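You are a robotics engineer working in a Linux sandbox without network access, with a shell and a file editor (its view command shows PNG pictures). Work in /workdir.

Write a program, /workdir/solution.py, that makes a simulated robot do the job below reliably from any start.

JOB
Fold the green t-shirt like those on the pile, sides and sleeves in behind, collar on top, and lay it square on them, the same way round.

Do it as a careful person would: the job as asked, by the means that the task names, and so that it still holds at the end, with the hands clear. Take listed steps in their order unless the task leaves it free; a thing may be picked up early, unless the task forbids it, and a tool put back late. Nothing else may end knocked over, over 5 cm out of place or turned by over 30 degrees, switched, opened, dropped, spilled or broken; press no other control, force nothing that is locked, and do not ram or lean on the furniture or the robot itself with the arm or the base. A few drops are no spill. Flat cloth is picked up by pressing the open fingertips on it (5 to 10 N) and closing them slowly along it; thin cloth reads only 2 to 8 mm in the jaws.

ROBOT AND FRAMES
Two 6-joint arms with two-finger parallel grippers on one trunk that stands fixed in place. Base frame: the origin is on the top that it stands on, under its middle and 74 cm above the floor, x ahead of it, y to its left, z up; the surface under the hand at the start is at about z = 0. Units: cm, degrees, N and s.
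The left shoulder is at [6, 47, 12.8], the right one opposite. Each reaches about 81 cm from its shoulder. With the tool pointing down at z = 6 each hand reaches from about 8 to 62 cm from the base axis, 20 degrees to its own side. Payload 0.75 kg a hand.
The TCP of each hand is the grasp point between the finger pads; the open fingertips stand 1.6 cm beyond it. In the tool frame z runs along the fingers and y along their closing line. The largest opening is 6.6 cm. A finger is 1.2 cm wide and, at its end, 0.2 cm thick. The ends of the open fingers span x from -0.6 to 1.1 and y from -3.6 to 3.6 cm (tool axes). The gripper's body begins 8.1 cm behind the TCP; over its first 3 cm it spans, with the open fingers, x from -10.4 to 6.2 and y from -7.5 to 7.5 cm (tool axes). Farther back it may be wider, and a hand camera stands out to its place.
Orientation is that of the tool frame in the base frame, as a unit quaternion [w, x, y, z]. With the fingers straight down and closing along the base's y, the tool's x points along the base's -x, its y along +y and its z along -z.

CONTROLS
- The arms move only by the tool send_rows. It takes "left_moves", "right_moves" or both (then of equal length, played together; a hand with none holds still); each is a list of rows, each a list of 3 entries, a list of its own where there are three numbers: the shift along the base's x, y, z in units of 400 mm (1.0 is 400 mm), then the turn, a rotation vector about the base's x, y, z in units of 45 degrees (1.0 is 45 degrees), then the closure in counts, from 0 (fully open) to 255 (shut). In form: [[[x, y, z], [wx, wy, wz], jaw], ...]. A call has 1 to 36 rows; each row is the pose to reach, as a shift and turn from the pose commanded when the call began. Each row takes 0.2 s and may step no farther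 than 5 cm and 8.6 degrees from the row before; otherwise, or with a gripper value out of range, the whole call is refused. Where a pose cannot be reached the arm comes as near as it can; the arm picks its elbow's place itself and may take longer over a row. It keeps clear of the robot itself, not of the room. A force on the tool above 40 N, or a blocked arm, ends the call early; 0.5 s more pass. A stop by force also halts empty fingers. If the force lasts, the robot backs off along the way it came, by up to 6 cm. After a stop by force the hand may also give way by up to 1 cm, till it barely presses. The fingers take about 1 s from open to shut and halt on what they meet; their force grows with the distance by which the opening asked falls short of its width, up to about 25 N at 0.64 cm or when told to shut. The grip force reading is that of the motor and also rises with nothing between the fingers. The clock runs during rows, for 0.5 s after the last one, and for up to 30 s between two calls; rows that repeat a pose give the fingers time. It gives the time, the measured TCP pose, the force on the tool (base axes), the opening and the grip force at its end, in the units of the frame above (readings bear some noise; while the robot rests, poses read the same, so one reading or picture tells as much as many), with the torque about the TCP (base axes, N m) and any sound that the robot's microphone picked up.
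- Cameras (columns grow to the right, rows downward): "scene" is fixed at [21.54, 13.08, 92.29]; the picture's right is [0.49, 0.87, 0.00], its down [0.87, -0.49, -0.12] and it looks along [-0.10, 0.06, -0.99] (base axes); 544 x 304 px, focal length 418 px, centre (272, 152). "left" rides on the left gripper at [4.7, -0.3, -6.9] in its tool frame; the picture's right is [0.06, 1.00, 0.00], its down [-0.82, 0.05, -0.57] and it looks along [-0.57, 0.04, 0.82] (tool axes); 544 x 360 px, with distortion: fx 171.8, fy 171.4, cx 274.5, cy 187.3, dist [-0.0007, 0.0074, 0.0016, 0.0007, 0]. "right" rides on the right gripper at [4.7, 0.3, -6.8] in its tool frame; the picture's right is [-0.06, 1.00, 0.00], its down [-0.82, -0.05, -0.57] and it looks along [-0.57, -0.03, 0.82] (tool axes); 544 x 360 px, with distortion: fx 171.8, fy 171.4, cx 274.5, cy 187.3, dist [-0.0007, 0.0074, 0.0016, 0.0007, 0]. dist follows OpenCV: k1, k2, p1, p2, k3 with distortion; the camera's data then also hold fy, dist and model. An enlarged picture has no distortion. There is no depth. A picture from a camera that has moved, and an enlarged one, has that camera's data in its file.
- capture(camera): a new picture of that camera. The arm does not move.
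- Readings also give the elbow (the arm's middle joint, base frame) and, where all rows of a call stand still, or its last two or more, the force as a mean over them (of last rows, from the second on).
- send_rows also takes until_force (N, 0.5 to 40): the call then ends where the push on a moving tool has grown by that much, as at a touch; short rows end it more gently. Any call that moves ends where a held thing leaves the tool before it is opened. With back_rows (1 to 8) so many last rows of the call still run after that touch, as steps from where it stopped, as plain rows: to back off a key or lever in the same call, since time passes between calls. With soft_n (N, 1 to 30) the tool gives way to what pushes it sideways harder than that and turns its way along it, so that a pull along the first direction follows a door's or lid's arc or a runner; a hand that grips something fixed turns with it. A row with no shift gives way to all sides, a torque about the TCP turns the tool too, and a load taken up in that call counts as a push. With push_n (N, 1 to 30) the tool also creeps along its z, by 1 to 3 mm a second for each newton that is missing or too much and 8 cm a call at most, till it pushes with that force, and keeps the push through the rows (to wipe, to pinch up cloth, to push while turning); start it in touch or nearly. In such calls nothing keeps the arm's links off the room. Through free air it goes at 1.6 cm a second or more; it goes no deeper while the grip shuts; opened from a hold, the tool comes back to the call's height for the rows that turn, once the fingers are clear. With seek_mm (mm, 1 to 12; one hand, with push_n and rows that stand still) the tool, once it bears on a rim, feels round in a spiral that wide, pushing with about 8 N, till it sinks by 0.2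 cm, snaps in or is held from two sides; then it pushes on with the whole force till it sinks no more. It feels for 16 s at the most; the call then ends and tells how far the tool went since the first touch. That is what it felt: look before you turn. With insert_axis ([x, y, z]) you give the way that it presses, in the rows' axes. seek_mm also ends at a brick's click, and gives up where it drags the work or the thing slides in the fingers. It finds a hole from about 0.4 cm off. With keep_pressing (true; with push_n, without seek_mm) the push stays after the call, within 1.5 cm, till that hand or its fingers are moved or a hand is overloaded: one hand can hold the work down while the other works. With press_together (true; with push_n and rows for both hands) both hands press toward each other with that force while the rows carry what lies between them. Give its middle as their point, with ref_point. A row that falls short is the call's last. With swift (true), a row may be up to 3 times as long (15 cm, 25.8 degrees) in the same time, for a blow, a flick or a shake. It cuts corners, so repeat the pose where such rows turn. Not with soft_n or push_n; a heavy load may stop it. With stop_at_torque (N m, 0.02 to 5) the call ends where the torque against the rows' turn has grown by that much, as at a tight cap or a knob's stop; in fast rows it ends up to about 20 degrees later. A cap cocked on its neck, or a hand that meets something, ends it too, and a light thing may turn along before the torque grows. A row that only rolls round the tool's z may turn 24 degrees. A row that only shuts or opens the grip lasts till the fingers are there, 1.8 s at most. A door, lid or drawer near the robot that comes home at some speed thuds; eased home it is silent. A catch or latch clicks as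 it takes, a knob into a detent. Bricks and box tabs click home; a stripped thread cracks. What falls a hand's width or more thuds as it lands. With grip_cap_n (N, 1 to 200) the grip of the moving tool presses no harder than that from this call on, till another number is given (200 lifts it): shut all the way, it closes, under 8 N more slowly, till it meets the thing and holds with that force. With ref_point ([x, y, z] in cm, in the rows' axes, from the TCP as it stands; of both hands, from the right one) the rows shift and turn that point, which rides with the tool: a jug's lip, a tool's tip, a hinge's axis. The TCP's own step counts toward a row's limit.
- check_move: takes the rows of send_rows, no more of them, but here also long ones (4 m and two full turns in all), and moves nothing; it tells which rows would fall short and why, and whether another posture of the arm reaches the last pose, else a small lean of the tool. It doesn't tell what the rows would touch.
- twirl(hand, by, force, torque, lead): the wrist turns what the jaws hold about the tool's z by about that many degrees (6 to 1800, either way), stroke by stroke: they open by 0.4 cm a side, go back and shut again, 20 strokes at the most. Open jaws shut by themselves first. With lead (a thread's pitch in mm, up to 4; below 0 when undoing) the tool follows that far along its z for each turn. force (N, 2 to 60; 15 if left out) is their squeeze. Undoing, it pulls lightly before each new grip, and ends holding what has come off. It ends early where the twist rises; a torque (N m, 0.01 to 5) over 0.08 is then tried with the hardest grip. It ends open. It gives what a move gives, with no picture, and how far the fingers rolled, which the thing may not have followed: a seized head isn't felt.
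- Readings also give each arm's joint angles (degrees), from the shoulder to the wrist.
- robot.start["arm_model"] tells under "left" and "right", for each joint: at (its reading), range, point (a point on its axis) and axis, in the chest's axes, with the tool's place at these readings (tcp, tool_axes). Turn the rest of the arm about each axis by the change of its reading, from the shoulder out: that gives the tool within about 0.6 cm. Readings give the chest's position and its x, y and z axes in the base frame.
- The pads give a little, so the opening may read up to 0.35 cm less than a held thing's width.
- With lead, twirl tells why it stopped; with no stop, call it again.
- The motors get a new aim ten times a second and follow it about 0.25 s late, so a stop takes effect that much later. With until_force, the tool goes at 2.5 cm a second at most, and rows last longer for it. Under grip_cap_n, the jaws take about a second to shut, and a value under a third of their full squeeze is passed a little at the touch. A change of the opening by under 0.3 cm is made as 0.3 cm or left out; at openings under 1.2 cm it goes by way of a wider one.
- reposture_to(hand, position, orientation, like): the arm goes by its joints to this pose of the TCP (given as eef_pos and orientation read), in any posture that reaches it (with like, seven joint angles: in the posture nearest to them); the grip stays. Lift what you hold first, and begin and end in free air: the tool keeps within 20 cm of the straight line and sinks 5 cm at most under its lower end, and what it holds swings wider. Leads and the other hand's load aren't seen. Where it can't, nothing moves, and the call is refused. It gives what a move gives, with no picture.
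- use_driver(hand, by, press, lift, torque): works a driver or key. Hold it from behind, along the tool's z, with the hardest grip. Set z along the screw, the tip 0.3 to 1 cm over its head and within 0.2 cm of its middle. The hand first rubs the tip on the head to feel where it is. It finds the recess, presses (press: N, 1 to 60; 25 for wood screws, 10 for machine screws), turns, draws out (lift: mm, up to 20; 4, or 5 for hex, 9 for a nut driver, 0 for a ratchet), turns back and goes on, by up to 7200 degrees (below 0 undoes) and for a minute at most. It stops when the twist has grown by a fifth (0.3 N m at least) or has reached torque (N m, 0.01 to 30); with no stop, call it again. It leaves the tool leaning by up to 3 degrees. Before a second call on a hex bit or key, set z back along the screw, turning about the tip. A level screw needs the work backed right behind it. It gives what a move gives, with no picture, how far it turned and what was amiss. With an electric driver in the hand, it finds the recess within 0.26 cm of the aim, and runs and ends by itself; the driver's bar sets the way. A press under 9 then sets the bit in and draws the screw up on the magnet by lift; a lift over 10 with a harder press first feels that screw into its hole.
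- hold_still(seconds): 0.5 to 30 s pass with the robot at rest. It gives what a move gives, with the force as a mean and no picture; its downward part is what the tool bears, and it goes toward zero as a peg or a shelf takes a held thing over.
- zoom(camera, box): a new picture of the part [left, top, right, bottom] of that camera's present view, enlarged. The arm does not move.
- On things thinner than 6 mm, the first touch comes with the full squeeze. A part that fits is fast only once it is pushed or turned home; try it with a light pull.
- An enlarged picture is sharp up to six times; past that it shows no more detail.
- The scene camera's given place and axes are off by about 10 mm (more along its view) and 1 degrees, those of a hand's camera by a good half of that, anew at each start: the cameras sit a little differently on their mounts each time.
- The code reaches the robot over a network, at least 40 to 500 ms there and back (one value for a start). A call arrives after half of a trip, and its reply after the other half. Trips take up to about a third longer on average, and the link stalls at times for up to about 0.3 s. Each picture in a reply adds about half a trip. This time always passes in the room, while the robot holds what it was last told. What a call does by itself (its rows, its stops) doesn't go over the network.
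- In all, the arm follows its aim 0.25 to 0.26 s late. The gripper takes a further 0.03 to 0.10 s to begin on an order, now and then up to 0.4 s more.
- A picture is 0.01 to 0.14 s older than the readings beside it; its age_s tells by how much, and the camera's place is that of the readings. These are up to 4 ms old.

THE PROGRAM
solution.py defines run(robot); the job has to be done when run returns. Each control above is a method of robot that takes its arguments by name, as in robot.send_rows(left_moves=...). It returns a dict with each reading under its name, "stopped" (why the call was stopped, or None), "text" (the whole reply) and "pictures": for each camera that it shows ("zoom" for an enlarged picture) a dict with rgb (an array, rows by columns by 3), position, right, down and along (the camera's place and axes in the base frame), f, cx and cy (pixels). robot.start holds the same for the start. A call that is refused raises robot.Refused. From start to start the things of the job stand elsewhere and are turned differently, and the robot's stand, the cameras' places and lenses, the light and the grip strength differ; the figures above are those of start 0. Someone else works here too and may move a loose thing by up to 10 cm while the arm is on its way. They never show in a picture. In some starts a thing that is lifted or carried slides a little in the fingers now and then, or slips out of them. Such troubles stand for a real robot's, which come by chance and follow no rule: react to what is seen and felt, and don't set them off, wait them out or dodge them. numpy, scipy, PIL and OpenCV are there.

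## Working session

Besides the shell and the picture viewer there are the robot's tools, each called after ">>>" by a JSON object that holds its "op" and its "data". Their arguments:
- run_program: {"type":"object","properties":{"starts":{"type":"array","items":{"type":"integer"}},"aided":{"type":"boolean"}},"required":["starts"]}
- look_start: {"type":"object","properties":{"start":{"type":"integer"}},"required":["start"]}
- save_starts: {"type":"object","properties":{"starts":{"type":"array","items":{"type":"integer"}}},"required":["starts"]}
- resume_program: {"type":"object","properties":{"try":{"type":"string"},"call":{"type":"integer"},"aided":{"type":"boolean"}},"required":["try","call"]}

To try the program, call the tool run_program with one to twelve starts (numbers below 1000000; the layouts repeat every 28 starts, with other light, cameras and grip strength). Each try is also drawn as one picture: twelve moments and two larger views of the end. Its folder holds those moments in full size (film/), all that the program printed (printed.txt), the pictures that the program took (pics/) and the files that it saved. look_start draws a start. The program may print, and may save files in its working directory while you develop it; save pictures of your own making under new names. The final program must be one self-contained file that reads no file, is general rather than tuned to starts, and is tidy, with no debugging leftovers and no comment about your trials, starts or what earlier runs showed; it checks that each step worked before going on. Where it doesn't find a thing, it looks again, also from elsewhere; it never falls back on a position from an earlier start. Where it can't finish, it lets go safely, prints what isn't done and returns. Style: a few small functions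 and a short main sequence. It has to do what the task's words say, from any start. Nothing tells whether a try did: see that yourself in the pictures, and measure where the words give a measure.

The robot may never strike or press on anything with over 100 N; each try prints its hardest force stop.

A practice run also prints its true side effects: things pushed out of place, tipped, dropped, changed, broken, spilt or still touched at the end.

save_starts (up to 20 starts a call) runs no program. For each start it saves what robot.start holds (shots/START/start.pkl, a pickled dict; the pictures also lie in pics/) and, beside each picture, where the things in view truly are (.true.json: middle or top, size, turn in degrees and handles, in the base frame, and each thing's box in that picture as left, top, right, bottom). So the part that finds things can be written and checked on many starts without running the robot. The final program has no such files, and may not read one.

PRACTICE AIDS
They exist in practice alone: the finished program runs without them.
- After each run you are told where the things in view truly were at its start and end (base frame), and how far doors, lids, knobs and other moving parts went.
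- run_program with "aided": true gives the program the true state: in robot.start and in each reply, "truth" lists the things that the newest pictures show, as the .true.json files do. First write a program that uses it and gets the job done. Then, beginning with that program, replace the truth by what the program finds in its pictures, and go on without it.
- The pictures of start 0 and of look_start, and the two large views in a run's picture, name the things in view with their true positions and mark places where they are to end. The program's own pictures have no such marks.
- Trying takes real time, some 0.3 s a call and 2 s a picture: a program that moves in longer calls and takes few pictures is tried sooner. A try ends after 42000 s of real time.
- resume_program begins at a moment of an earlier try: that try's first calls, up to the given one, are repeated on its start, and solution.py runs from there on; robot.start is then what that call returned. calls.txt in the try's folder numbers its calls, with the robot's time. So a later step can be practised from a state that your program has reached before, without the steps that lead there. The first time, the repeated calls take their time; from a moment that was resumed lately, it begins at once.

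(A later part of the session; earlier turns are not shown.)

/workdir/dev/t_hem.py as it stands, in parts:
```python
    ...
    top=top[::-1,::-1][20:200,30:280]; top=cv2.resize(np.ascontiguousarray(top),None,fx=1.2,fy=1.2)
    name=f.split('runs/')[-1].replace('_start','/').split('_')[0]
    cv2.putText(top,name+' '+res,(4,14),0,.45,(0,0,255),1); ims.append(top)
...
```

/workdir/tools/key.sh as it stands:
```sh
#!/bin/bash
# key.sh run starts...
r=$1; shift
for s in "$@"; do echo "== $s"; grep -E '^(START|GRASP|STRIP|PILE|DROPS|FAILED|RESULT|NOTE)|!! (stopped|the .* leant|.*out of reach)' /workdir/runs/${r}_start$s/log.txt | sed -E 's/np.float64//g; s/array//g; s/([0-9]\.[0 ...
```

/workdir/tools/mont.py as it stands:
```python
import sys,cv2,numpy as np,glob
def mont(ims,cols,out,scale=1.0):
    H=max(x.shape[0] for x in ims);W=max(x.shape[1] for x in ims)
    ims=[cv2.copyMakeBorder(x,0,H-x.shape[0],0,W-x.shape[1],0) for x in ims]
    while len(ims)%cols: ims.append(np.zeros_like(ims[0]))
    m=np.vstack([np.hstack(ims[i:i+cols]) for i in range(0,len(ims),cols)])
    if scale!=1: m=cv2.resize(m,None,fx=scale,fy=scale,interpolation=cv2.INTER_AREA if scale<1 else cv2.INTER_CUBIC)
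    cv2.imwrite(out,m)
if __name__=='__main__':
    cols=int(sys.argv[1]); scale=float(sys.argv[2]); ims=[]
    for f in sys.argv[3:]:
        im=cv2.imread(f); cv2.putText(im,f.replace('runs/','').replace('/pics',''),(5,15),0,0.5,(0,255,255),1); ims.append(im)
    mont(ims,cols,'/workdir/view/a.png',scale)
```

```bash
cd /workdir; tools/key.sh 018 0 7 8 27 35 36 28 9 11 10 14 25
```

```text
== 0
START 0 {'LAYS': 'BCDEH'}
GRASP {'left': ([9.1, 2.9, 0.0, -17.9, 0.0, 0.0], [-0.2, -0.1, 0.1], 0.4)}
GRASP {'right': ([32.5, 14.1, 0.7, 19.7, 37.7, 13.5], [0.1, 0.3, -0.3], 0.33)}
NOTE span 40.8
GRASP {'left': ([42.4, 15.9, 0.0, -154.4, 0.0, 0.0], [0.1, -0.1, 0.1], 0.5)}
STRIP Oblong(middle=([30.04, 15.98]), up=([0.98, 0.15]), length=(46.98), width=(19.22), sticks_out=(0.59))
PILE Oblong(middle=([ 12.92, -24.97 ]), up=([ 0.94, -0.32]), length=(23.11), width=(20.71), sticks_out=(0.29))
DROPS {'left': [13.6, -16.3, 5.1, -120.9, -21.2, -31.5], 'right': [8.2, -30.5, 5.1, 61.1, -20.8, 7.1]} {'left': (7.31), 'right': (-7.31)} 0.0
GRASP {'left': ([28.0, 21.1, 0.5, -81.2, 4.3, -27.7], [0.3, -0.2, -0.2], 0.72), 'right': ([31.2, 7.5, 0.5, 98.8, -4.3, 27.7], [-0.1, 0.5, 0.3], 0.7)}
== 7
START 7 {'LAYS': 'BDHCE', 'RIDE': 16, 'LOW': 15}
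GRASP {'left': ([9.8, 15.0, 0.0, -20.9, 0.0, 0.0], [-0.0, -0.4, 0.1], 0.42)}
GRASP {'right': ([35.0, 12.5, 0.5, 39.3, 21.7, 17.7], [0.2, 0.3, 0.1], 0.63)}
GRASP {'right': ([35.7, 12.7, 0.5, 42.9, 20.5, 19.1], [0.1, 0.3, 0.1], 0.38)}
NOTE span 41.0
GRASP {'left': ([42.0, 15.3, 0.0, -150.8, 0.0, 0.0], [0.1, 0.1, 0.1], 0.44)}
STRIP Oblong(middle=([31.11, 16.02]), up=([0.98, 0.14]), length=(48.11), width=(19.73), sticks_out=(0.26))
PILE Oblong(middle=([ 13.94, -24.12]), up=([ 0.90, -0.42 ]), length=(23.70), width=(20.82), sticks_out=(0.33))
DROPS {'left': [14.5, -17.4, 5.1, -126.9, -24.4, -29.2], 'right': [7.3, -30.8, 5.1, 55.1, -20.0, 9.3]} {'left': (7.56), 'right': (-7.56)} 0.0
GRASP {'left': ([29.2, 21.4, 0.5, -81.6, 4.1, -27.7], [0.1, -0.2, 0.1], 0.68), 'right': ([31.4, 7.8, 0.5, 98.4, -4.1, 27.7], [-0.1, 0.4, 0.6], 0.65)}
== 8
START 8 {'LAYS': 'BECHD', 'RIDE': 13, 'LOW': 12.5}
GRASP {'left': ([10.9, 18.7, 0.0, -6.3, 0.0, 0.0], [-0.0, -0.2, 0.0], 0.61)}
NOTE the hem does not lie flat ((51.65), (81.82), (0.62), (109.63))
GRASP {'right': ([34.6, 14.5, 0.7, 19.1, 37.8, 13.1], [0.3, 0.4, 0.5], 0.61)}
GRASP {'right': ([32.6, 14.8, 0.6, 23.5, 33.0, 14.4], [0.4, 0.2, 0.4], 0.78)}
GRASP {'right': ([31.7, 19.7, 0.8, 45.0, 31.1, 31.1], [0.7, 0.0, 0.3], 0.2)}
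NOTE span 24.4
NOTE anew: the shirt is not spread out
GRASP {'left': ([7.2, 7.5, 0.3, -26.1, -25.1, 12.3], [-0.1, -0.2, -0.5], 0.41)}
NOTE the hem does not lie flat ((44.74), (125.92), (0.18), (127.13))
NOTE the hem does not lie flat ((41.25), (119.23), (0.20), (118.01))
NOTE the hem does not lie flat ((42.70), (114.40), (0.55), (166.43))
NOTE the hem does not lie flat ((43.52), (113.35), (0.69), (151.65))
NOTE anew: the hem could not be picked up
FAILED the sides of the shirt are not folded in
== 27
START 27 {'LAYS': 'BHEDC'}
GRASP {'left': ([2.2, 23.3, 0.0, -22.1, 0.0, 0.0], [0.0, -0.2, 0.3], 0.44)}
NOTE the hem does not lie flat ((48.44), (97.42), (0.58), (123.02))
GRASP {'right': ([32.1, 16.5, 0.7, 32.8, 33.6, 21.6], [-0.2, 0.6, 0.4], 0.64)}
NOTE the hem does not lie flat ((51.99), (78.53), (0.65), (102.44))
GRASP {'right': ([28.8, 19.6, 0.7, 38.5, 31.3, 24.9], [0.0, 0.3, 0.5], 0.68)}
NOTE anew: the hem could not be picked up
GRASP {'left': ([36.7, 59.4, 0.0, -91.2, 0.0, 0.0], [-0.1, -0.0, 0.0], 0.34)}
GRASP {'right': ([33.1, 14.5, 0.6, 30.2, 27.7, 16.1], [-0.1, 0.5, 0.3], 0.28)}
NOTE span 39.0
GRASP {'left': ([41.3, 12.2, 0.0, -158.2, 0.0, 0.0], [0.1, -0.0, 0.3], 0.5)}
STRIP Oblong(middle=([27.10, 15.01]), up=([0.99, 0.12]), length=(48.74), width=(20.15), sticks_out=(0.53))
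PILE Oblong(middle=([ 20.48, -13.15]), up=([0.92, 0.37]), length=(24.17), width=(20.98), sticks_out=(0.32))
DROPS {'left': [18.0, -6.9, 5.1, -80.2, 4.5, -37.7], 'right': [22.5, -21.3, 5.1, 101.8, -20.4, -8.2]} {'left': (7.77), 'right': (-7.77)} 0.0
GRASP {'left': ([27.8, 20.8, 0.5, -82.7, 3.5, -27.8], [0.0, -0.4, 0.2], 0.78), 'right': ([28.8, 8.2, 0.5, 97.3, -3.5, 27.8], [0.1, 0.3, 0.3], 0.58)}
== 35
START 35 {'LAYS': 'CSD', 'RIDE': 13, 'LOW': 12.5}
GRASP {'left': ([9.5, 14.9, 0.0, -19.9, 0.0, 0.0], [0.0, -0.3, 0.1], 0.42)}
GRASP {'right': ([37.4, 14.2, 0.6, 30.0, 31.2, 18.0], [0.3, 0.2, -0.1], 0.62)}
 !! left hand out of reach, approached as far as the arm can: row 30 (row 30: the arm would meet the robot's body; short by 1.0 cm and 3.0 degrees)
GRASP {'right': ([35.0, 13.7, 0.7, 18.2, 38.0, 12.5], [0.5, 0.3, -0.1], 0.32)}
NOTE anew: the shoulder does not lie flat
GRASP {'left': ([12.8, 30.1, 0.0, -52.6, 0.0, 0.0], [0.0, 0.1, -0.0], 0.44)}
NOTE the hem does not lie flat ((48.38), (93.28), (0.53), (109.67))
NOTE the hem does not lie flat ((49.27), (81.37), (0.55), (106.19))
GRASP {'right': ([32.8, 17.1, 0.8, 28.9, 38.5, 21.3], [0.6, 0.1, 0.1], 0.21)}
NOTE span 32.3
NOTE anew: the shirt is not spread out
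FAILED the sides of the shirt are not folded in
== 36
START 36 {'LAYS': 'DSC', 'RIDE': 16, 'LOW': 15}
GRASP {'left': ([11.0, 18.5, 0.0, -8.5, 0.0, 0.0], [0.1, -0.6, 0.1], 0.59)}
GRASP {'right': ([42.3, 11.0, 0.6, 30.0, 27.7, 16.0], [0.6, 0.3, 0.0], 0.36)}
 !! left hand out of reach, approached as far as the arm can: row 30 (row 30: the arm would meet the robot's body; short by 1.2 cm and 2.0 degrees)
NOTE the hem does not lie flat ((47.87), (96.50), (0.39), (99.43))
GRASP {'right': ([33.8, 14.8, 0.6, 31.6, 27.3, 16.8], [0.4, 0.4, 0.3], 0.46)}
NOTE span 37.9
GRASP {'left': ([40.9, 10.5, 0.0, -157.8, 0.0, 0.0], [0.1, -0.2, 0.1], 0.54)}
STRIP Oblong(middle=([27.55, 17.27]), up=([0.99, 0.10]), length=(46.54), width=(19.16), sticks_out=(1.37))
PILE Oblong(middle=([ 18.97, -21.55]), up=([ 0.99, -0.05 ]), length=(23.49), width=(20.58), sticks_out=(0.23))
DROPS {'left': [18.0, -17.3, 5.1, -105.2, -11.9, -36.1], 'right': [17.8, -32.0, 5.1, 76.8, -22.0, 1.2]} {'left': (7.28), 'right': (-7.28)} 0.0
GRASP {'left': ([28.0, 21.5, 0.5, -83.8, 3.0, -27.8], [0.3, -0.2, 0.2], 0.39), 'right': ([29.1, 8.7, 0.5, 96.2, -3.0, 27.8], [0.3, 0.3, -0.2], 0.65)}
GRASP {'left': ([27.7, 21.1, 0.5, -83.4, 3.2, -27.8], [0.3, -0.1, 0.2], 0.59), 'right': ([28.8, 8.4, 0.5, 96.6, -3.2, 27.8], [0.3, 0.4, -0.2], 0.59)}
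== 28
START 28 {'LAYS': 'ESB', 'RIDE': 13, 'LOW': 12.5}
GRASP {'left': ([9.1, 3.0, 0.0, -18.7, 0.0, 0.0], [-0.1, -0.0, 0.1], 0.4)}
GRASP {'right': ([29.2, 17.2, 0.7, 30.0, 34.6, 20.0], [0.4, 0.2, -0.1], 0.66)}
GRASP {'right': ([26.4, 13.7, 0.4, 48.9, 13.2, 15.1], [0.9, -0.1, -0.1], 0.31)}
NOTE span 31.9
NOTE anew: the shirt is not spread out
GRASP {'left': ([12.9, 33.1, 0.2, -60.3, -7.9, 13.9], [-0.0, 0.1, 0.1], 0.29)}
NOTE the hem does not lie flat ((53.92), (96.35), (0.19), (144.15))
NOTE the hem does not lie flat ((54.08), (97.92), (0.58), (142.35))
NOTE the hem does not lie flat ((53.92), (100.84), (0.29), (144.54))
NOTE the hem does not lie flat ((49.34), (48.05), (1.06), (121.23))
NOTE anew: the hem could not be picked up
FAILED the sides of the shirt are not folded in
== 9
START 9 {'LAYS': 'CDEBH', 'RIDE': 16, 'LOW': 15}
GRASP {'left': ([4.3, 15.4, 0.0, -22.7, 0.0, 0.0], [-0.1, -0.1, 0.1], 0.43)}
GRASP {'right': ([30.4, 15.7, 0.7, 24.1, 36.5, 16.3], [0.5, 0.5, 0.4], 0.65)}
GRASP {'right': ([33.0, 14.8, 0.6, 37.9, 25.3, 19.6], [-0.3, 0.7, 0.5], 0.46)}
NOTE span 39.6
GRASP {'left': ([41.3, 13.0, 0.0, -154.6, 0.0, 0.0], [0.0, 0.1, 0.1], 0.34)}
STRIP Oblong(middle=([31.58, 11.85]), up=([0.98 , 0.18]), length=(48.02), width=(19.32), sticks_out=(0.25))
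PILE Oblong(middle=([ 11.58, -24.15 ]), up=([ 0.94, -0.33]), length=(23.63), width=(20.79), sticks_out=(0.36))
DROPS {'left': [11.0, -14.1, 5.1, -121.5, -21.5, -31.3], 'right': [6.5, -27.6, 5.1, 60.5, -20.7, 7.4]} {'left': (7.36), 'right': (-7.36)} 0.0
GRASP {'left': ([28.7, 20.4, 0.5, -79.3, 5.2, -27.5], [0.2, -0.2, 0.1], 0.65), 'right': ([31.5, 7.9, 0.5, 100.7, -5.2, 27.5], [0.4, 0.3, 0.1], 0.42)}
GRASP {'left': ([28.1, 20.4, 0.5, -79.2, 5.3, -27.5], [0.2, -0.3, 0.1], 0.78), 'right': ([30.8, 7.8, 0.5, 100.8, -5.3, 27.5], [0.4, 0.3, 0.1], 0.58)}
== 11
START 11 {'LAYS': 'BEDC'}
GRASP {'left': ([6.5, 10.1, 0.0, -13.8, 0.0, 0.0], [0.1, -0.3, 0.3], 0.42)}
GRASP {'right': ([31.3, 16.5, 0.8, 22.9, 40.5, 17.2], [0.5, 0.2, -0.1], 0.3)}
NOTE span 39.6
GRASP {'left': ([41.7, 13.4, 0.0, -160.0, 0.0, 0.0], [0.1, 0.1, 0.2], 0.52)}
STRIP Oblong(middle=([30.36, 14.35]), up=([0.99, 0.10]), length=(47.24), width=(19.76), sticks_out=(1.69))
PILE Oblong(middle=([ 24.25, -26.40]), up=([0.95, 0.29]), length=(23.67), width=(20.80), sticks_out=(0.30))
DROPS {'left': [19.5, -19.7, 5.1, -84.9, 1.4, -38.0], 'right': [24.2, -34.4, 5.1, 97.1, -21.0, -6.5]} {'left': (7.58), 'right': (-7.08)} 0.0
GRASP {'left': ([29.9, 21.7, 0.5, -84.0, 2.9, -27.8], [0.1, -0.2, 0.3], 0.64), 'right': ([30.9, 7.7, 0.5, 96.0, -2.9, 27.8], [-0.0, 0.3, -0.4], 0.6)}
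== 10
START 10 {'LAYS': 'EBCD', 'RIDE': 13, 'LOW': 12.5}
GRASP {'left': ([11.5, 11.1, 0.0, 10.1, 0.0, 0.0], [0.1, -0.6, 0.4], 0.67)}
GRASP {'right': ([36.4, 14.1, 0.6, 32.8, 30.3, 19.5], [-0.0, 0.4, 0.1], 0.51)}
NOTE span 40.3
GRASP {'left': ([41.4, 14.9, 0.0, -156.1, 0.0, 0.0], [0.4, -0.1, 0.2], 0.46)}
STRIP Oblong(middle=([28.89 , 16.04]), up=([0.99, 0.13]), length=(47.86), width=(18.78), sticks_out=(0.61))
PILE Oblong(middle=([21.19, -8.97]), up=([0.99, 0.00 ]), length=(23.19), width=(20.56), sticks_out=(0.38))
DROPS {'left': [19.2, -2.8, 5.1, -101.4, -9.5, -36.8], 'right': [20.3, -17.4, 5.1, 80.6, -22.0, -0.2]} {'left': (7.09), 'right': (-7.09)} 0.0
GRASP {'left': ([28.0, 21.1, 0.5, -82.4, 3.7, -27.8], [0.2, -0.1, 0.1], 0.72), 'right': ([31.7, 9.6, 0.5, 97.6, -3.7, 27.8], [-0.2, 0.5, 0.5], 0.82)}
== 14
START 14 {'LAYS': 'DCHB', 'RIDE': 16, 'LOW': 15}
GRASP {'left': ([11.5, 18.4, 0.0, -18.5, 0.0, 0.0], [0.1, 0.2, -0.0], 0.43)}
GRASP {'right': ([32.8, 13.7, 0.5, 38.9, 21.8, 17.6], [0.5, 0.1, 0.2], 0.38)}
NOTE span 39.6
GRASP {'left': ([42.5, 12.4, 0.0, -157.1, 0.0, 0.0], [0.2, -0.1, 0.2], 0.43)}
STRIP Oblong(middle=([28.54, 13.67]), up=([0.99, 0.10]), length=(47.69), width=(19.59), sticks_out=(0.34))
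PILE Oblong(middle=([ 19.86, -16.68]), up=([ 0.87, -0.48]), length=(23.42), width=(20.50), sticks_out=(0.33))
DROPS {'left': [22.8, -7.6, 5.1, -131.1, -26.5, -27.3], 'right': [15.6, -21.4, 5.1, 50.9, -19.2, 10.7]} {'left': (7.49), 'right': (-7.49)} 0.0
GRASP {'left': ([29.5, 21.4, 0.5, -83.9, 3.0, -27.8], [0.1, -0.2, 0.4], 0.72), 'right': ([29.8, 7.4, 0.5, 96.1, -3.0, 27.8], [0.4, 0.1, -0.1], 0.36)}
GRASP {'left': ([28.6, 21.6, 0.5, -84.5, 2.7, -27.9], [0.1, -0.3, 0.4], 0.67), 'right': ([28.8, 7.5, 0.5, 95.5, -2.7, 27.9], [0.5, 0.3, -0.1], 0.46)}
== 25
START 25 {'LAYS': 'BDCE'}
GRASP {'left': ([1.2, 9.7, 0.1, 45.1, 2.8, 2.8], [0.0, -0.3, 0.6], 0.35)}
NOTE the hem does not lie flat ((50.84), (93.81), (0.07), (156.56))
GRASP {'right': ([32.2, 18.4, 0.8, 32.9, 37.0, 23.9], [0.1, 0.3, -0.5], 0.6)}
NOTE the hem does not lie flat ((50.34), (98.83), (0.83), (157.87))
NOTE the hem does not lie flat ((50.63), (106.38), (0.63), (154.13))
NOTE anew: the hem could not be picked up
GRASP {'left': ([37.7, 59.4, 0.0, -88.8, 0.0, 0.0], [0.4, -0.1, 0.0], 0.35)}
GRASP {'right': ([31.0, 16.6, 0.7, 32.0, 33.9, 21.2], [0.3, 0.3, -0.5], 0.4)}
NOTE span 27.6
NOTE anew: the shirt is not spread out
FAILED the sides of the shirt are not folded in
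```

```bash
cd /workdir; for s in 0 7 8 27 35 36; do ls runs/018_start$s/*_lay?_scene.pkl runs/018_start$s/*rough*; done 2>/dev/null | sort -t/ -k2,2 -s > /tmp/l1; for s in 28 9 11 10 14 25; do ls runs/018_start$s/*_lay?_scene.pkl runs/018_start$s/*rough*; done 2>/dev/null > /tmp/l2; sed -i "s/name=f.split('runs\/')\[-1\].replace('_start','\/').split('_')\[0\]/name='_'.join(f.split('runs\/')[-1].replace('_start','\/').split('_')[:2])[4:]/" dev/t_hem.py; python3 dev/t_hem.py view/a.png 6 $(cat /tmp/l1); python3 dev/t_hem.py view/b.png 6 $(cat /tmp/l2)
```

```text
0/024_layB ok [51.6, 89.8, 0.2, 120.7] ('B', [35.4, 6.4, 0.2], 'len', np.float64(53.0), 'A', [42.8, 27.6, 0.5], 'slB', [45.5, 19.7, 0.1])
0/029_layC ok [48.9, 89.1, 0.2, 115.0] ('B', [30.4, 9.3, 0.2], 'len', np.float64(50.3), 'A', [37.7, 30.9, 0.2], 'slB', [44.3, 14.4, 0.4])
0/034_layD ok [52.3, 88.5, 0.1, 129.4] ('B', [38.2, 5.2, 0.5], 'len', np.float64(54.0), 'A', [41.1, 25.2, 2.2], 'slB', [39.4, 19.8, 0.1])
0/039_layE ok [49.4, 85.3, 0.2, 85.9] ('B', [29.4, 9.8, 0.2], 'len', np.float64(50.3), 'A', [39.5, 28.9, 2.0], 'slB', [44.9, 20.7, 0.1])
0/045_layH ok [51.1, 91.4, 0.1, 109.7] ('B', [33.0, 6.8, 0.6], 'len', np.float64(52.7), 'A', [37.3, 26.5, 1.1], 'slB', [42.9, 17.9, 0.1])
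27/020_layB ok [50.5, 86.2, 0.2, 108.5] ('B', [31.4, 8.7, 0.2], 'len', np.float64(50.9), 'A', [38.0, 32.1, 0.7], 'slB', [47.9, 20.2, 0.1])
27/026_layH ok [50.7, 89.3, 0.1, 121.1] ('B', [35.1, 7.2, 0.2], 'len', np.float64(52.0), 'A', [40.9, 26.1, 2.0], 'slB', [36.5, 18.7, 0.1])
27/031_layE ok [50.2, 87.3, 0.1, 101.3] ('B', [29.4, 8.9, 0.2], 'len', np.float64(51.1), 'A', [42.0, 26.1, 1.8], 'slB', [41.9, 18.0, 0.1])
27/036_layD ok [50.9, 87.6, 0.1, 112.1] ('B', [31.3, 7.7, 0.2], 'len', np.float64(51.9), 'A', [41.3, 27.5, 2.2], 'slB', [39.7, 18.7, 0.3])
27/041_layC lie flat [48.5, 90.5, 0.6, 115.6] ('B', [25.9, 17.3, 0.2], 'len', np.float64(43.6), 'A', [39.5, 32.8, 0.2], 'slB', [40.8, 14.9, 0.1])
27/049_layH ok [51.6, 78.1, 0.3, 102.1] ('B', [31.2, 7.2, 0.2], 'len', np.float64(52.6), 'A', [42.3, 26.8, 1.5], 'slB', [39.6, 19.1, 0.8])
27/067_layB lie flat [52.0, 78.6, 0.7, 102.5] ('B', [30.4, 6.1, 0.2], 'len', np.float64(53.4), 'A', [42.7, 27.3, 1.2], 'slB', [40.6, 17.9, 1.0])
27/074_layC ok [50.6, 87.4, 0.2, 88.6] ('B', [25.7, 9.4, 0.2], 'len', np.float64(50.9), 'A', [40.9, 28.2, 0.7], 'slB', [41.5, 16.3, 0.9])
27/106_layB ok [52.7, 86.4, 0.2, 120.3] ('B', [34.8, 4.9, 0.2], 'len', np.float64(54.3), 'A', [42.7, 26.6, 1.4], 'slB', [41.8, 18.5, 0.1])
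35/019_layC lie flat [47.8, 119.7, 0.4, 179.6] ('B', [30.0, 14.8, 0.2], 'len', np.float64(45.0), 'A', [41.0, 29.4, 0.2], 'slB', [47.5, 20.1, 0.1])
35/033_rough ok [50.9, 80.3, 0.2, 99.5] ('B', [16.0, -1.7, 0.2], 'len', np.float64(49.9), 'A', [37.4, 17.9, 0.2], 'slB', [43.1, 5.2, 0.4])
35/039_layS ok [51.6, 84.6, 0.4, 86.5] ('B', [30.8, 9.3, 0.2], 'len', np.float64(50.2), 'A', [45.4, 26.3, 0.6], 'slB', [50.6, 14.2, 0.3])
35/044_layD ok [53.6, 77.2, 0.5, 108.3] ('B', [35.6, 6.0, 0.2], 'len', np.float64(53.5), 'A', [42.7, 30.1, 0.1], 'slB', [49.7, 16.4, 0.5])
35/078_layB lie flat [48.5, 90.3, 0.6, 113.4] ('B', [33.6, 11.1, 1.4], 'len', np.float64(48.2), 'A', [45.4, 29.4, 0.7], 'slB', [48.2, 15.6, 0.1])
35/086_layH lie flat [49.3, 80.8, 0.5, 105.8] ('B', [34.5, 10.4, 1.3], 'len', np.float64(48.9), 'A', [41.9, 29.2, 0.2], 'slB', [44.9, 13.8, 1.2])
35/094_layB ok [49.6, 82.2, 0.3, 99.0] ('B', [34.0, 9.9, 1.3], 'len', np.float64(49.4), 'A', [41.0, 28.3, 0.2], 'slB', [43.1, 12.5, 1.5])
36/019_layD ok [50.0, 82.8, 0.2, 137.2] ('B', [41.9, 6.5, 0.2], 'len', np.float64(52.8), 'A', [45.7, 26.9, 0.6], 'slB', [29.1, 24.7, 2.4])
36/033_rough lie flat [47.4, 86.0, 1.0, 129.4] ('B', [17.3, -0.1, 0.2], 'len', np.float64(49.9), 'A', [33.1, 18.1, 0.2], 'slB', [49.7, 11.0, 0.5])
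36/039_layS lie flat [50.5, 61.6, 0.6, 93.8] ('B', [30.0, 6.6, 0.2], 'len', np.float64(53.1), 'A', [44.4, 27.6, 0.6], 'slB', [48.0, 16.3, 0.1])
36/044_layC lie flat [47.9, 98.7, 0.4, 100.8] ('B', [25.9, 11.3, 0.2], 'len', np.float64(49.1), 'A', [42.5, 24.5, 0.6], 'slB', [45.7, 13.6, 0.1])
36/052_layH lie flat [50.2, 82.9, 0.5, 120.9] ('B', [34.5, 6.7, 0.2], 'len', np.float64(52.6), 'A', [38.3, 25.0, 1.8], 'slB', [48.5, 15.9, 0.1])
7/020_layB ok [52.2, 85.1, 0.2, 123.3] ('B', [37.0, 6.3, 0.2], 'len', np.float64(53.2), 'A', [42.5, 26.6, 1.6], 'slB', [49.1, 19.8, 0.1])
7/025_layD ok [52.8, 87.0, 0.1, 133.6] ('B', [40.0, 5.4, 0.7], 'len', np.float64(54.1), 'A', [40.6, 29.9, 1.2], 'slB', [43.9, 19.0, 0.1])
7/031_layH ok [52.7, 89.1, 0.2, 131.9] ('B', [39.8, 5.3, 0.8], 'len', np.float64(54.0), 'A', [38.1, 33.5, 0.5], 'slB', [45.7, 15.9, 0.5])
7/036_layC ok [51.6, 91.0, 0.1, 114.2] ('B', [32.0, 6.7, 0.2], 'len', np.float64(52.8), 'A', [40.2, 32.9, 0.1], 'slB', [39.0, 13.6, 0.6])
7/041_layE ok [52.2, 92.9, 0.1, 129.5] ('B', [38.6, 5.3, 1.2], 'len', np.float64(53.6), 'A', [42.5, 29.1, 0.2], 'slB', [43.6, 13.4, 1.4])
7/059_layH ok [52.7, 91.9, 0.1, 133.3] ('B', [39.7, 5.7, 1.2], 'len', np.float64(53.9), 'A', [40.3, 28.0, 0.4], 'slB', [43.1, 13.3, 0.7])
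8/022_layB ok [52.1, 80.4, 0.2, 116.8] ('B', [34.4, 5.6, 0.2], 'len', np.float64(53.7), 'A', [41.6, 26.7, 0.6], 'slB', [40.1, 18.9, 0.1])
8/027_layE ok [51.6, 84.0, 0.2, 110.7] ('B', [33.2, 6.1, 0.2], 'len', np.float64(53.1), 'A', [47.2, 26.5, 1.9], 'slB', [47.5, 17.9, 0.1])
8/032_layC lie flat [46.9, 70.2, 0.3, 53.5] ('B', [25.5, 13.2, 0.2], 'len', np.float64(47.5), 'A', [38.8, 24.7, 1.3], 'slB', [46.7, 16.6, 0.1])
8/038_layH lie flat [51.1, 68.6, 0.5, 87.9] ('B', [29.9, 7.1, 0.2], 'len', np.float64(52.7), 'A', [44.4, 28.2, 0.6], 'slB', [51.6, 17.5, 0.1])
8/043_layD lie flat [51.7, 82.2, 0.6, 110.0] ('B', [31.9, 6.6, 0.2], 'len', np.float64(52.9), 'A', [46.2, 26.3, 1.2], 'slB', [46.9, 18.5, 0.1])
8/051_layH ok [51.8, 83.7, 0.4, 110.2] ('B', [33.7, 5.5, 0.8], 'len', np.float64(53.7), 'A', [48.3, 26.6, 0.7], 'slB', [44.8, 15.6, 0.1])
8/069_layB ok [51.7, 90.9, 0.4, 114.0] ('B', [31.9, 6.4, 0.2], 'len', np.float64(53.1), 'A', [47.7, 27.3, 0.7], 'slB', [44.6, 15.5, 0.1])
8/086_layC ok [46.5, 86.6, 0.1, 95.0] ('B', [30.3, 16.6, 0.1], 'len', np.float64(43.1), 'A', [44.0, 26.4, 1.6], 'slB', [43.2, 13.4, 0.1])
8/142_layB y hidden None ('B', [38.3, 22.3, 0.2], 'len', np.float64(37.1), 'A', [36.1, 37.6, 0.3], 'slB', [48.3, 26.1, 0.1])
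8/152_layH lie flat [41.3, 121.6, 0.2, 117.8] ('B', [39.0, 19.6, 0.1], 'len', np.float64(39.7), 'A', [32.9, 35.5, 0.4], 'slB', [45.5, 29.8, 0.1])
8/160_layB lie flat [42.7, 114.5, 0.5, 166.5] ('B', [37.8, 19.3, 0.2], 'len', np.float64(39.9), 'A', [33.3, 35.2, 0.5], 'slB', [46.0, 24.2, 0.1])
8/167_layC lie flat [43.5, 112.7, 0.7, 151.6] ('B', [36.7, 19.1, 0.2], 'len', np.float64(40.0), 'A', [33.3, 35.9, 0.5], 'slB', [46.0, 21.8, 0.1])
28/021_layE lie flat [47.4, 75.8, 0.1, 84.1] ('B', [33.5, 21.5, 0.1], 'len', np.float64(38.4), 'A', [41.3, 24.8, 3.4], 'slB', [47.4, 17.9, 0.1])
28/035_rough lie flat [51.3, 93.8, 0.2, 177.5] ('B', [21.5, -1.2, 0.2], 'len', np.float64(48.6), 'A', [39.2, 17.2, 0.2], 'slB', [41.9, 3.7, 0.2])
28/041_layS ok [54.0, 101.6, 0.2, 132.6] ('B', [31.4, 6.2, 1.1], 'len', np.float64(53.6), 'A', [38.2, 27.7, 0.1], 'slB', [49.6, 15.0, 0.1])
28/047_layB ok [53.1, 108.7, 0.4, 139.0] ('B', [31.3, 7.3, 0.2], 'len', np.float64(52.2), 'A', [37.6, 28.0, 0.2], 'slB', [49.9, 15.8, 0.1])
28/083_layB lie flat [54.0, 97.2, 0.2, 145.6] ('B', [36.5, 6.4, 0.2], 'len', np.float64(53.1), 'A', [39.7, 27.6, 0.1], 'slB', [50.0, 15.5, 0.1])
28/091_layH lie flat [54.1, 95.7, 0.6, 141.0] ('B', [34.2, 7.6, 0.2], 'len', np.float64(51.9), 'A', [38.3, 29.3, 0.2], 'slB', [47.3, 16.0, 0.1])
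28/099_layB lie flat [53.9, 100.2, 0.3, 144.5] ('B', [35.0, 7.7, 0.2], 'len', np.float64(51.8), 'A', [39.0, 27.4, 0.2], 'slB', [47.6, 14.9, 0.1])
28/106_layC lie flat [49.4, 48.6, 1.0, 121.7] ('B', [33.3, 12.8, 0.2], 'len', np.float64(46.5), 'A', [38.3, 27.1, 0.2], 'slB', [44.2, 13.1, 0.1])
9/019_layC lie flat [50.4, 74.2, 0.5, 164.0] ('B', [34.5, 16.0, 0.1], 'len', np.float64(43.2), 'A', [36.0, 26.1, 0.7], 'slB', [47.2, 13.1, 0.1])
9/024_layD ok [51.9, 73.7, 0.3, 104.0] ('B', [32.8, 14.9, 0.2], 'len', np.float64(44.7), 'A', [42.3, 24.7, 2.7], 'slB', [47.9, 19.7, 0.1])
9/029_layE ok [52.2, 71.4, 0.1, 98.1] ('B', [34.2, 13.9, 0.1], 'len', np.float64(45.8), 'A', [40.4, 24.6, 2.3], 'slB', [49.8, 21.5, 0.1])
9/035_layB ok [52.4, 68.5, 0.1, 96.6] ('B', [34.4, 12.8, 0.1], 'len', np.float64(46.3), 'A', [42.0, 23.0, 2.7], 'slB', [46.3, 15.5, 0.1])
9/041_layH ok [55.2, 91.8, 0.5, 114.3] ('B', [32.6, 5.9, 1.2], 'len', np.float64(53.4), 'A', [43.9, 23.4, 2.0], 'slB', [42.9, 14.5, 0.1])
9/059_layH ok [55.7, 94.1, 0.2, 127.7] ('B', [36.8, 5.6, 1.3], 'len', np.float64(53.8), 'A', [43.1, 24.4, 1.4], 'slB', [42.9, 14.4, 0.6])
11/020_layB ok [54.7, 87.8, 0.1, 125.5] ('B', [36.3, 5.2, 0.2], 'len', np.float64(54.2), 'A', [44.2, 28.3, 2.2], 'slB', [45.6, 19.5, 0.1])
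11/025_layE ok [54.6, 89.7, 0.1, 128.5] ('B', [36.8, 5.2, 0.3], 'len', np.float64(54.2), 'A', [43.0, 28.5, 1.7], 'slB', [49.0, 20.1, 0.1])
11/030_layD ok [54.3, 92.6, 0.1, 128.1] ('B', [37.1, 4.8, 0.7], 'len', np.float64(54.1), 'A', [43.0, 25.3, 1.7], 'slB', [43.3, 16.9, 0.1])
11/035_layC ok [51.8, 86.8, 0.1, 93.1] ('B', [29.3, 9.2, 0.2], 'len', np.float64(50.5), 'A', [40.3, 23.7, 2.4], 'slB', [45.7, 17.5, 0.1])
10/019_layE ok [51.8, 88.7, 0.1, 131.0] ('B', [39.1, 5.9, 0.2], 'len', np.float64(53.5), 'A', [41.7, 25.4, 1.4], 'slB', [46.7, 25.9, 0.1])
10/025_layB ok [52.1, 93.1, 0.1, 132.2] ('B', [39.3, 5.5, 1.0], 'len', np.float64(53.8), 'A', [40.6, 29.6, 0.8], 'slB', [43.5, 21.8, 0.1])
10/030_layC ok [48.5, 86.7, 0.1, 90.7] ('B', [30.2, 10.9, 0.2], 'len', np.float64(48.8), 'A', [34.6, 28.6, 0.9], 'slB', [45.3, 20.0, 0.1])
10/035_layD ok [51.0, 91.3, 0.1, 122.7] ('B', [37.8, 6.3, 0.3], 'len', np.float64(52.7), 'A', [39.4, 23.3, 4.4], 'slB', [40.6, 20.8, 0.1])
14/021_layD ok [55.0, 88.8, 0.2, 130.3] ('B', [36.8, 4.7, 0.2], 'len', np.float64(54.5), 'A', [43.9, 25.0, 2.0], 'slB', [34.4, 23.0, 0.2])
14/026_layC ok [54.6, 89.2, 0.1, 112.6] ('B', [30.9, 5.4, 0.2], 'len', np.float64(54.0), 'A', [37.4, 25.0, 1.7], 'slB', [40.6, 16.3, 0.1])
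14/032_layH ok [55.0, 88.2, 0.1, 131.6] ('B', [38.4, 4.6, 0.9], 'len', np.float64(54.6), 'A', [40.3, 26.3, 1.4], 'slB', [41.2, 17.5, 0.1])
14/038_layB ok [55.1, 89.5, 0.1, 129.3] ('B', [37.0, 4.6, 1.1], 'len', np.float64(54.6), 'A', [39.9, 26.9, 1.8], 'slB', [42.4, 16.6, 0.1])
25/056_layB ok [52.7, 89.0, 0.1, 124.7] ('B', [36.0, 6.1, 0.2], 'len', np.float64(53.2), 'A', [41.2, 26.9, 1.5], 'slB', [45.9, 20.1, 0.1])
25/061_layD lie flat [48.8, 118.8, 0.2, 152.7] ('B', [31.4, 14.9, 0.2], 'len', np.float64(44.6), 'A', [39.9, 28.7, 1.0], 'slB', [49.8, 18.2, 0.1])
25/066_layC lie flat [49.9, 70.1, 0.2, 126.5] ('B', [33.8, 13.0, 0.2], 'len', np.float64(46.1), 'A', [37.5, 25.5, 0.9], 'slB', [46.7, 10.6, 0.1])
25/071_layE lie flat [50.8, 93.8, 0.1, 156.4] ('B', [37.9, 7.6, 0.6], 'len', np.float64(51.6), 'A', [40.6, 26.6, 0.9], 'slB', [48.3, 11.8, 0.1])
25/079_layH ok [49.8, 81.1, 0.3, 131.7] ('B', [33.6, 12.2, 0.2], 'len', np.float64(47.2), 'A', [40.6, 24.9, 0.9], 'slB', [50.6, 11.7, 0.1])
25/097_layB lie flat [50.3, 99.4, 0.7, 158.4] ('B', [34.5, 9.9, 0.2], 'len', np.float64(49.3), 'A', [41.4, 25.9, 0.9], 'slB', [50.4, 11.2, 0.1])
25/104_layC lie flat [50.6, 107.9, 0.6, 154.2] ('B', [31.9, 10.0, 0.2], 'len', np.float64(49.5), 'A', [40.3, 25.3, 0.9], 'slB', [46.3, 10.5, 0.1])
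25/128_layB ok [50.5, 79.0, 0.1, 91.7] ('B', [33.2, 12.7, 0.1], 'len', np.float64(46.8), 'A', [40.6, 26.7, 0.8], 'slB', [50.3, 14.1, 0.1])
```

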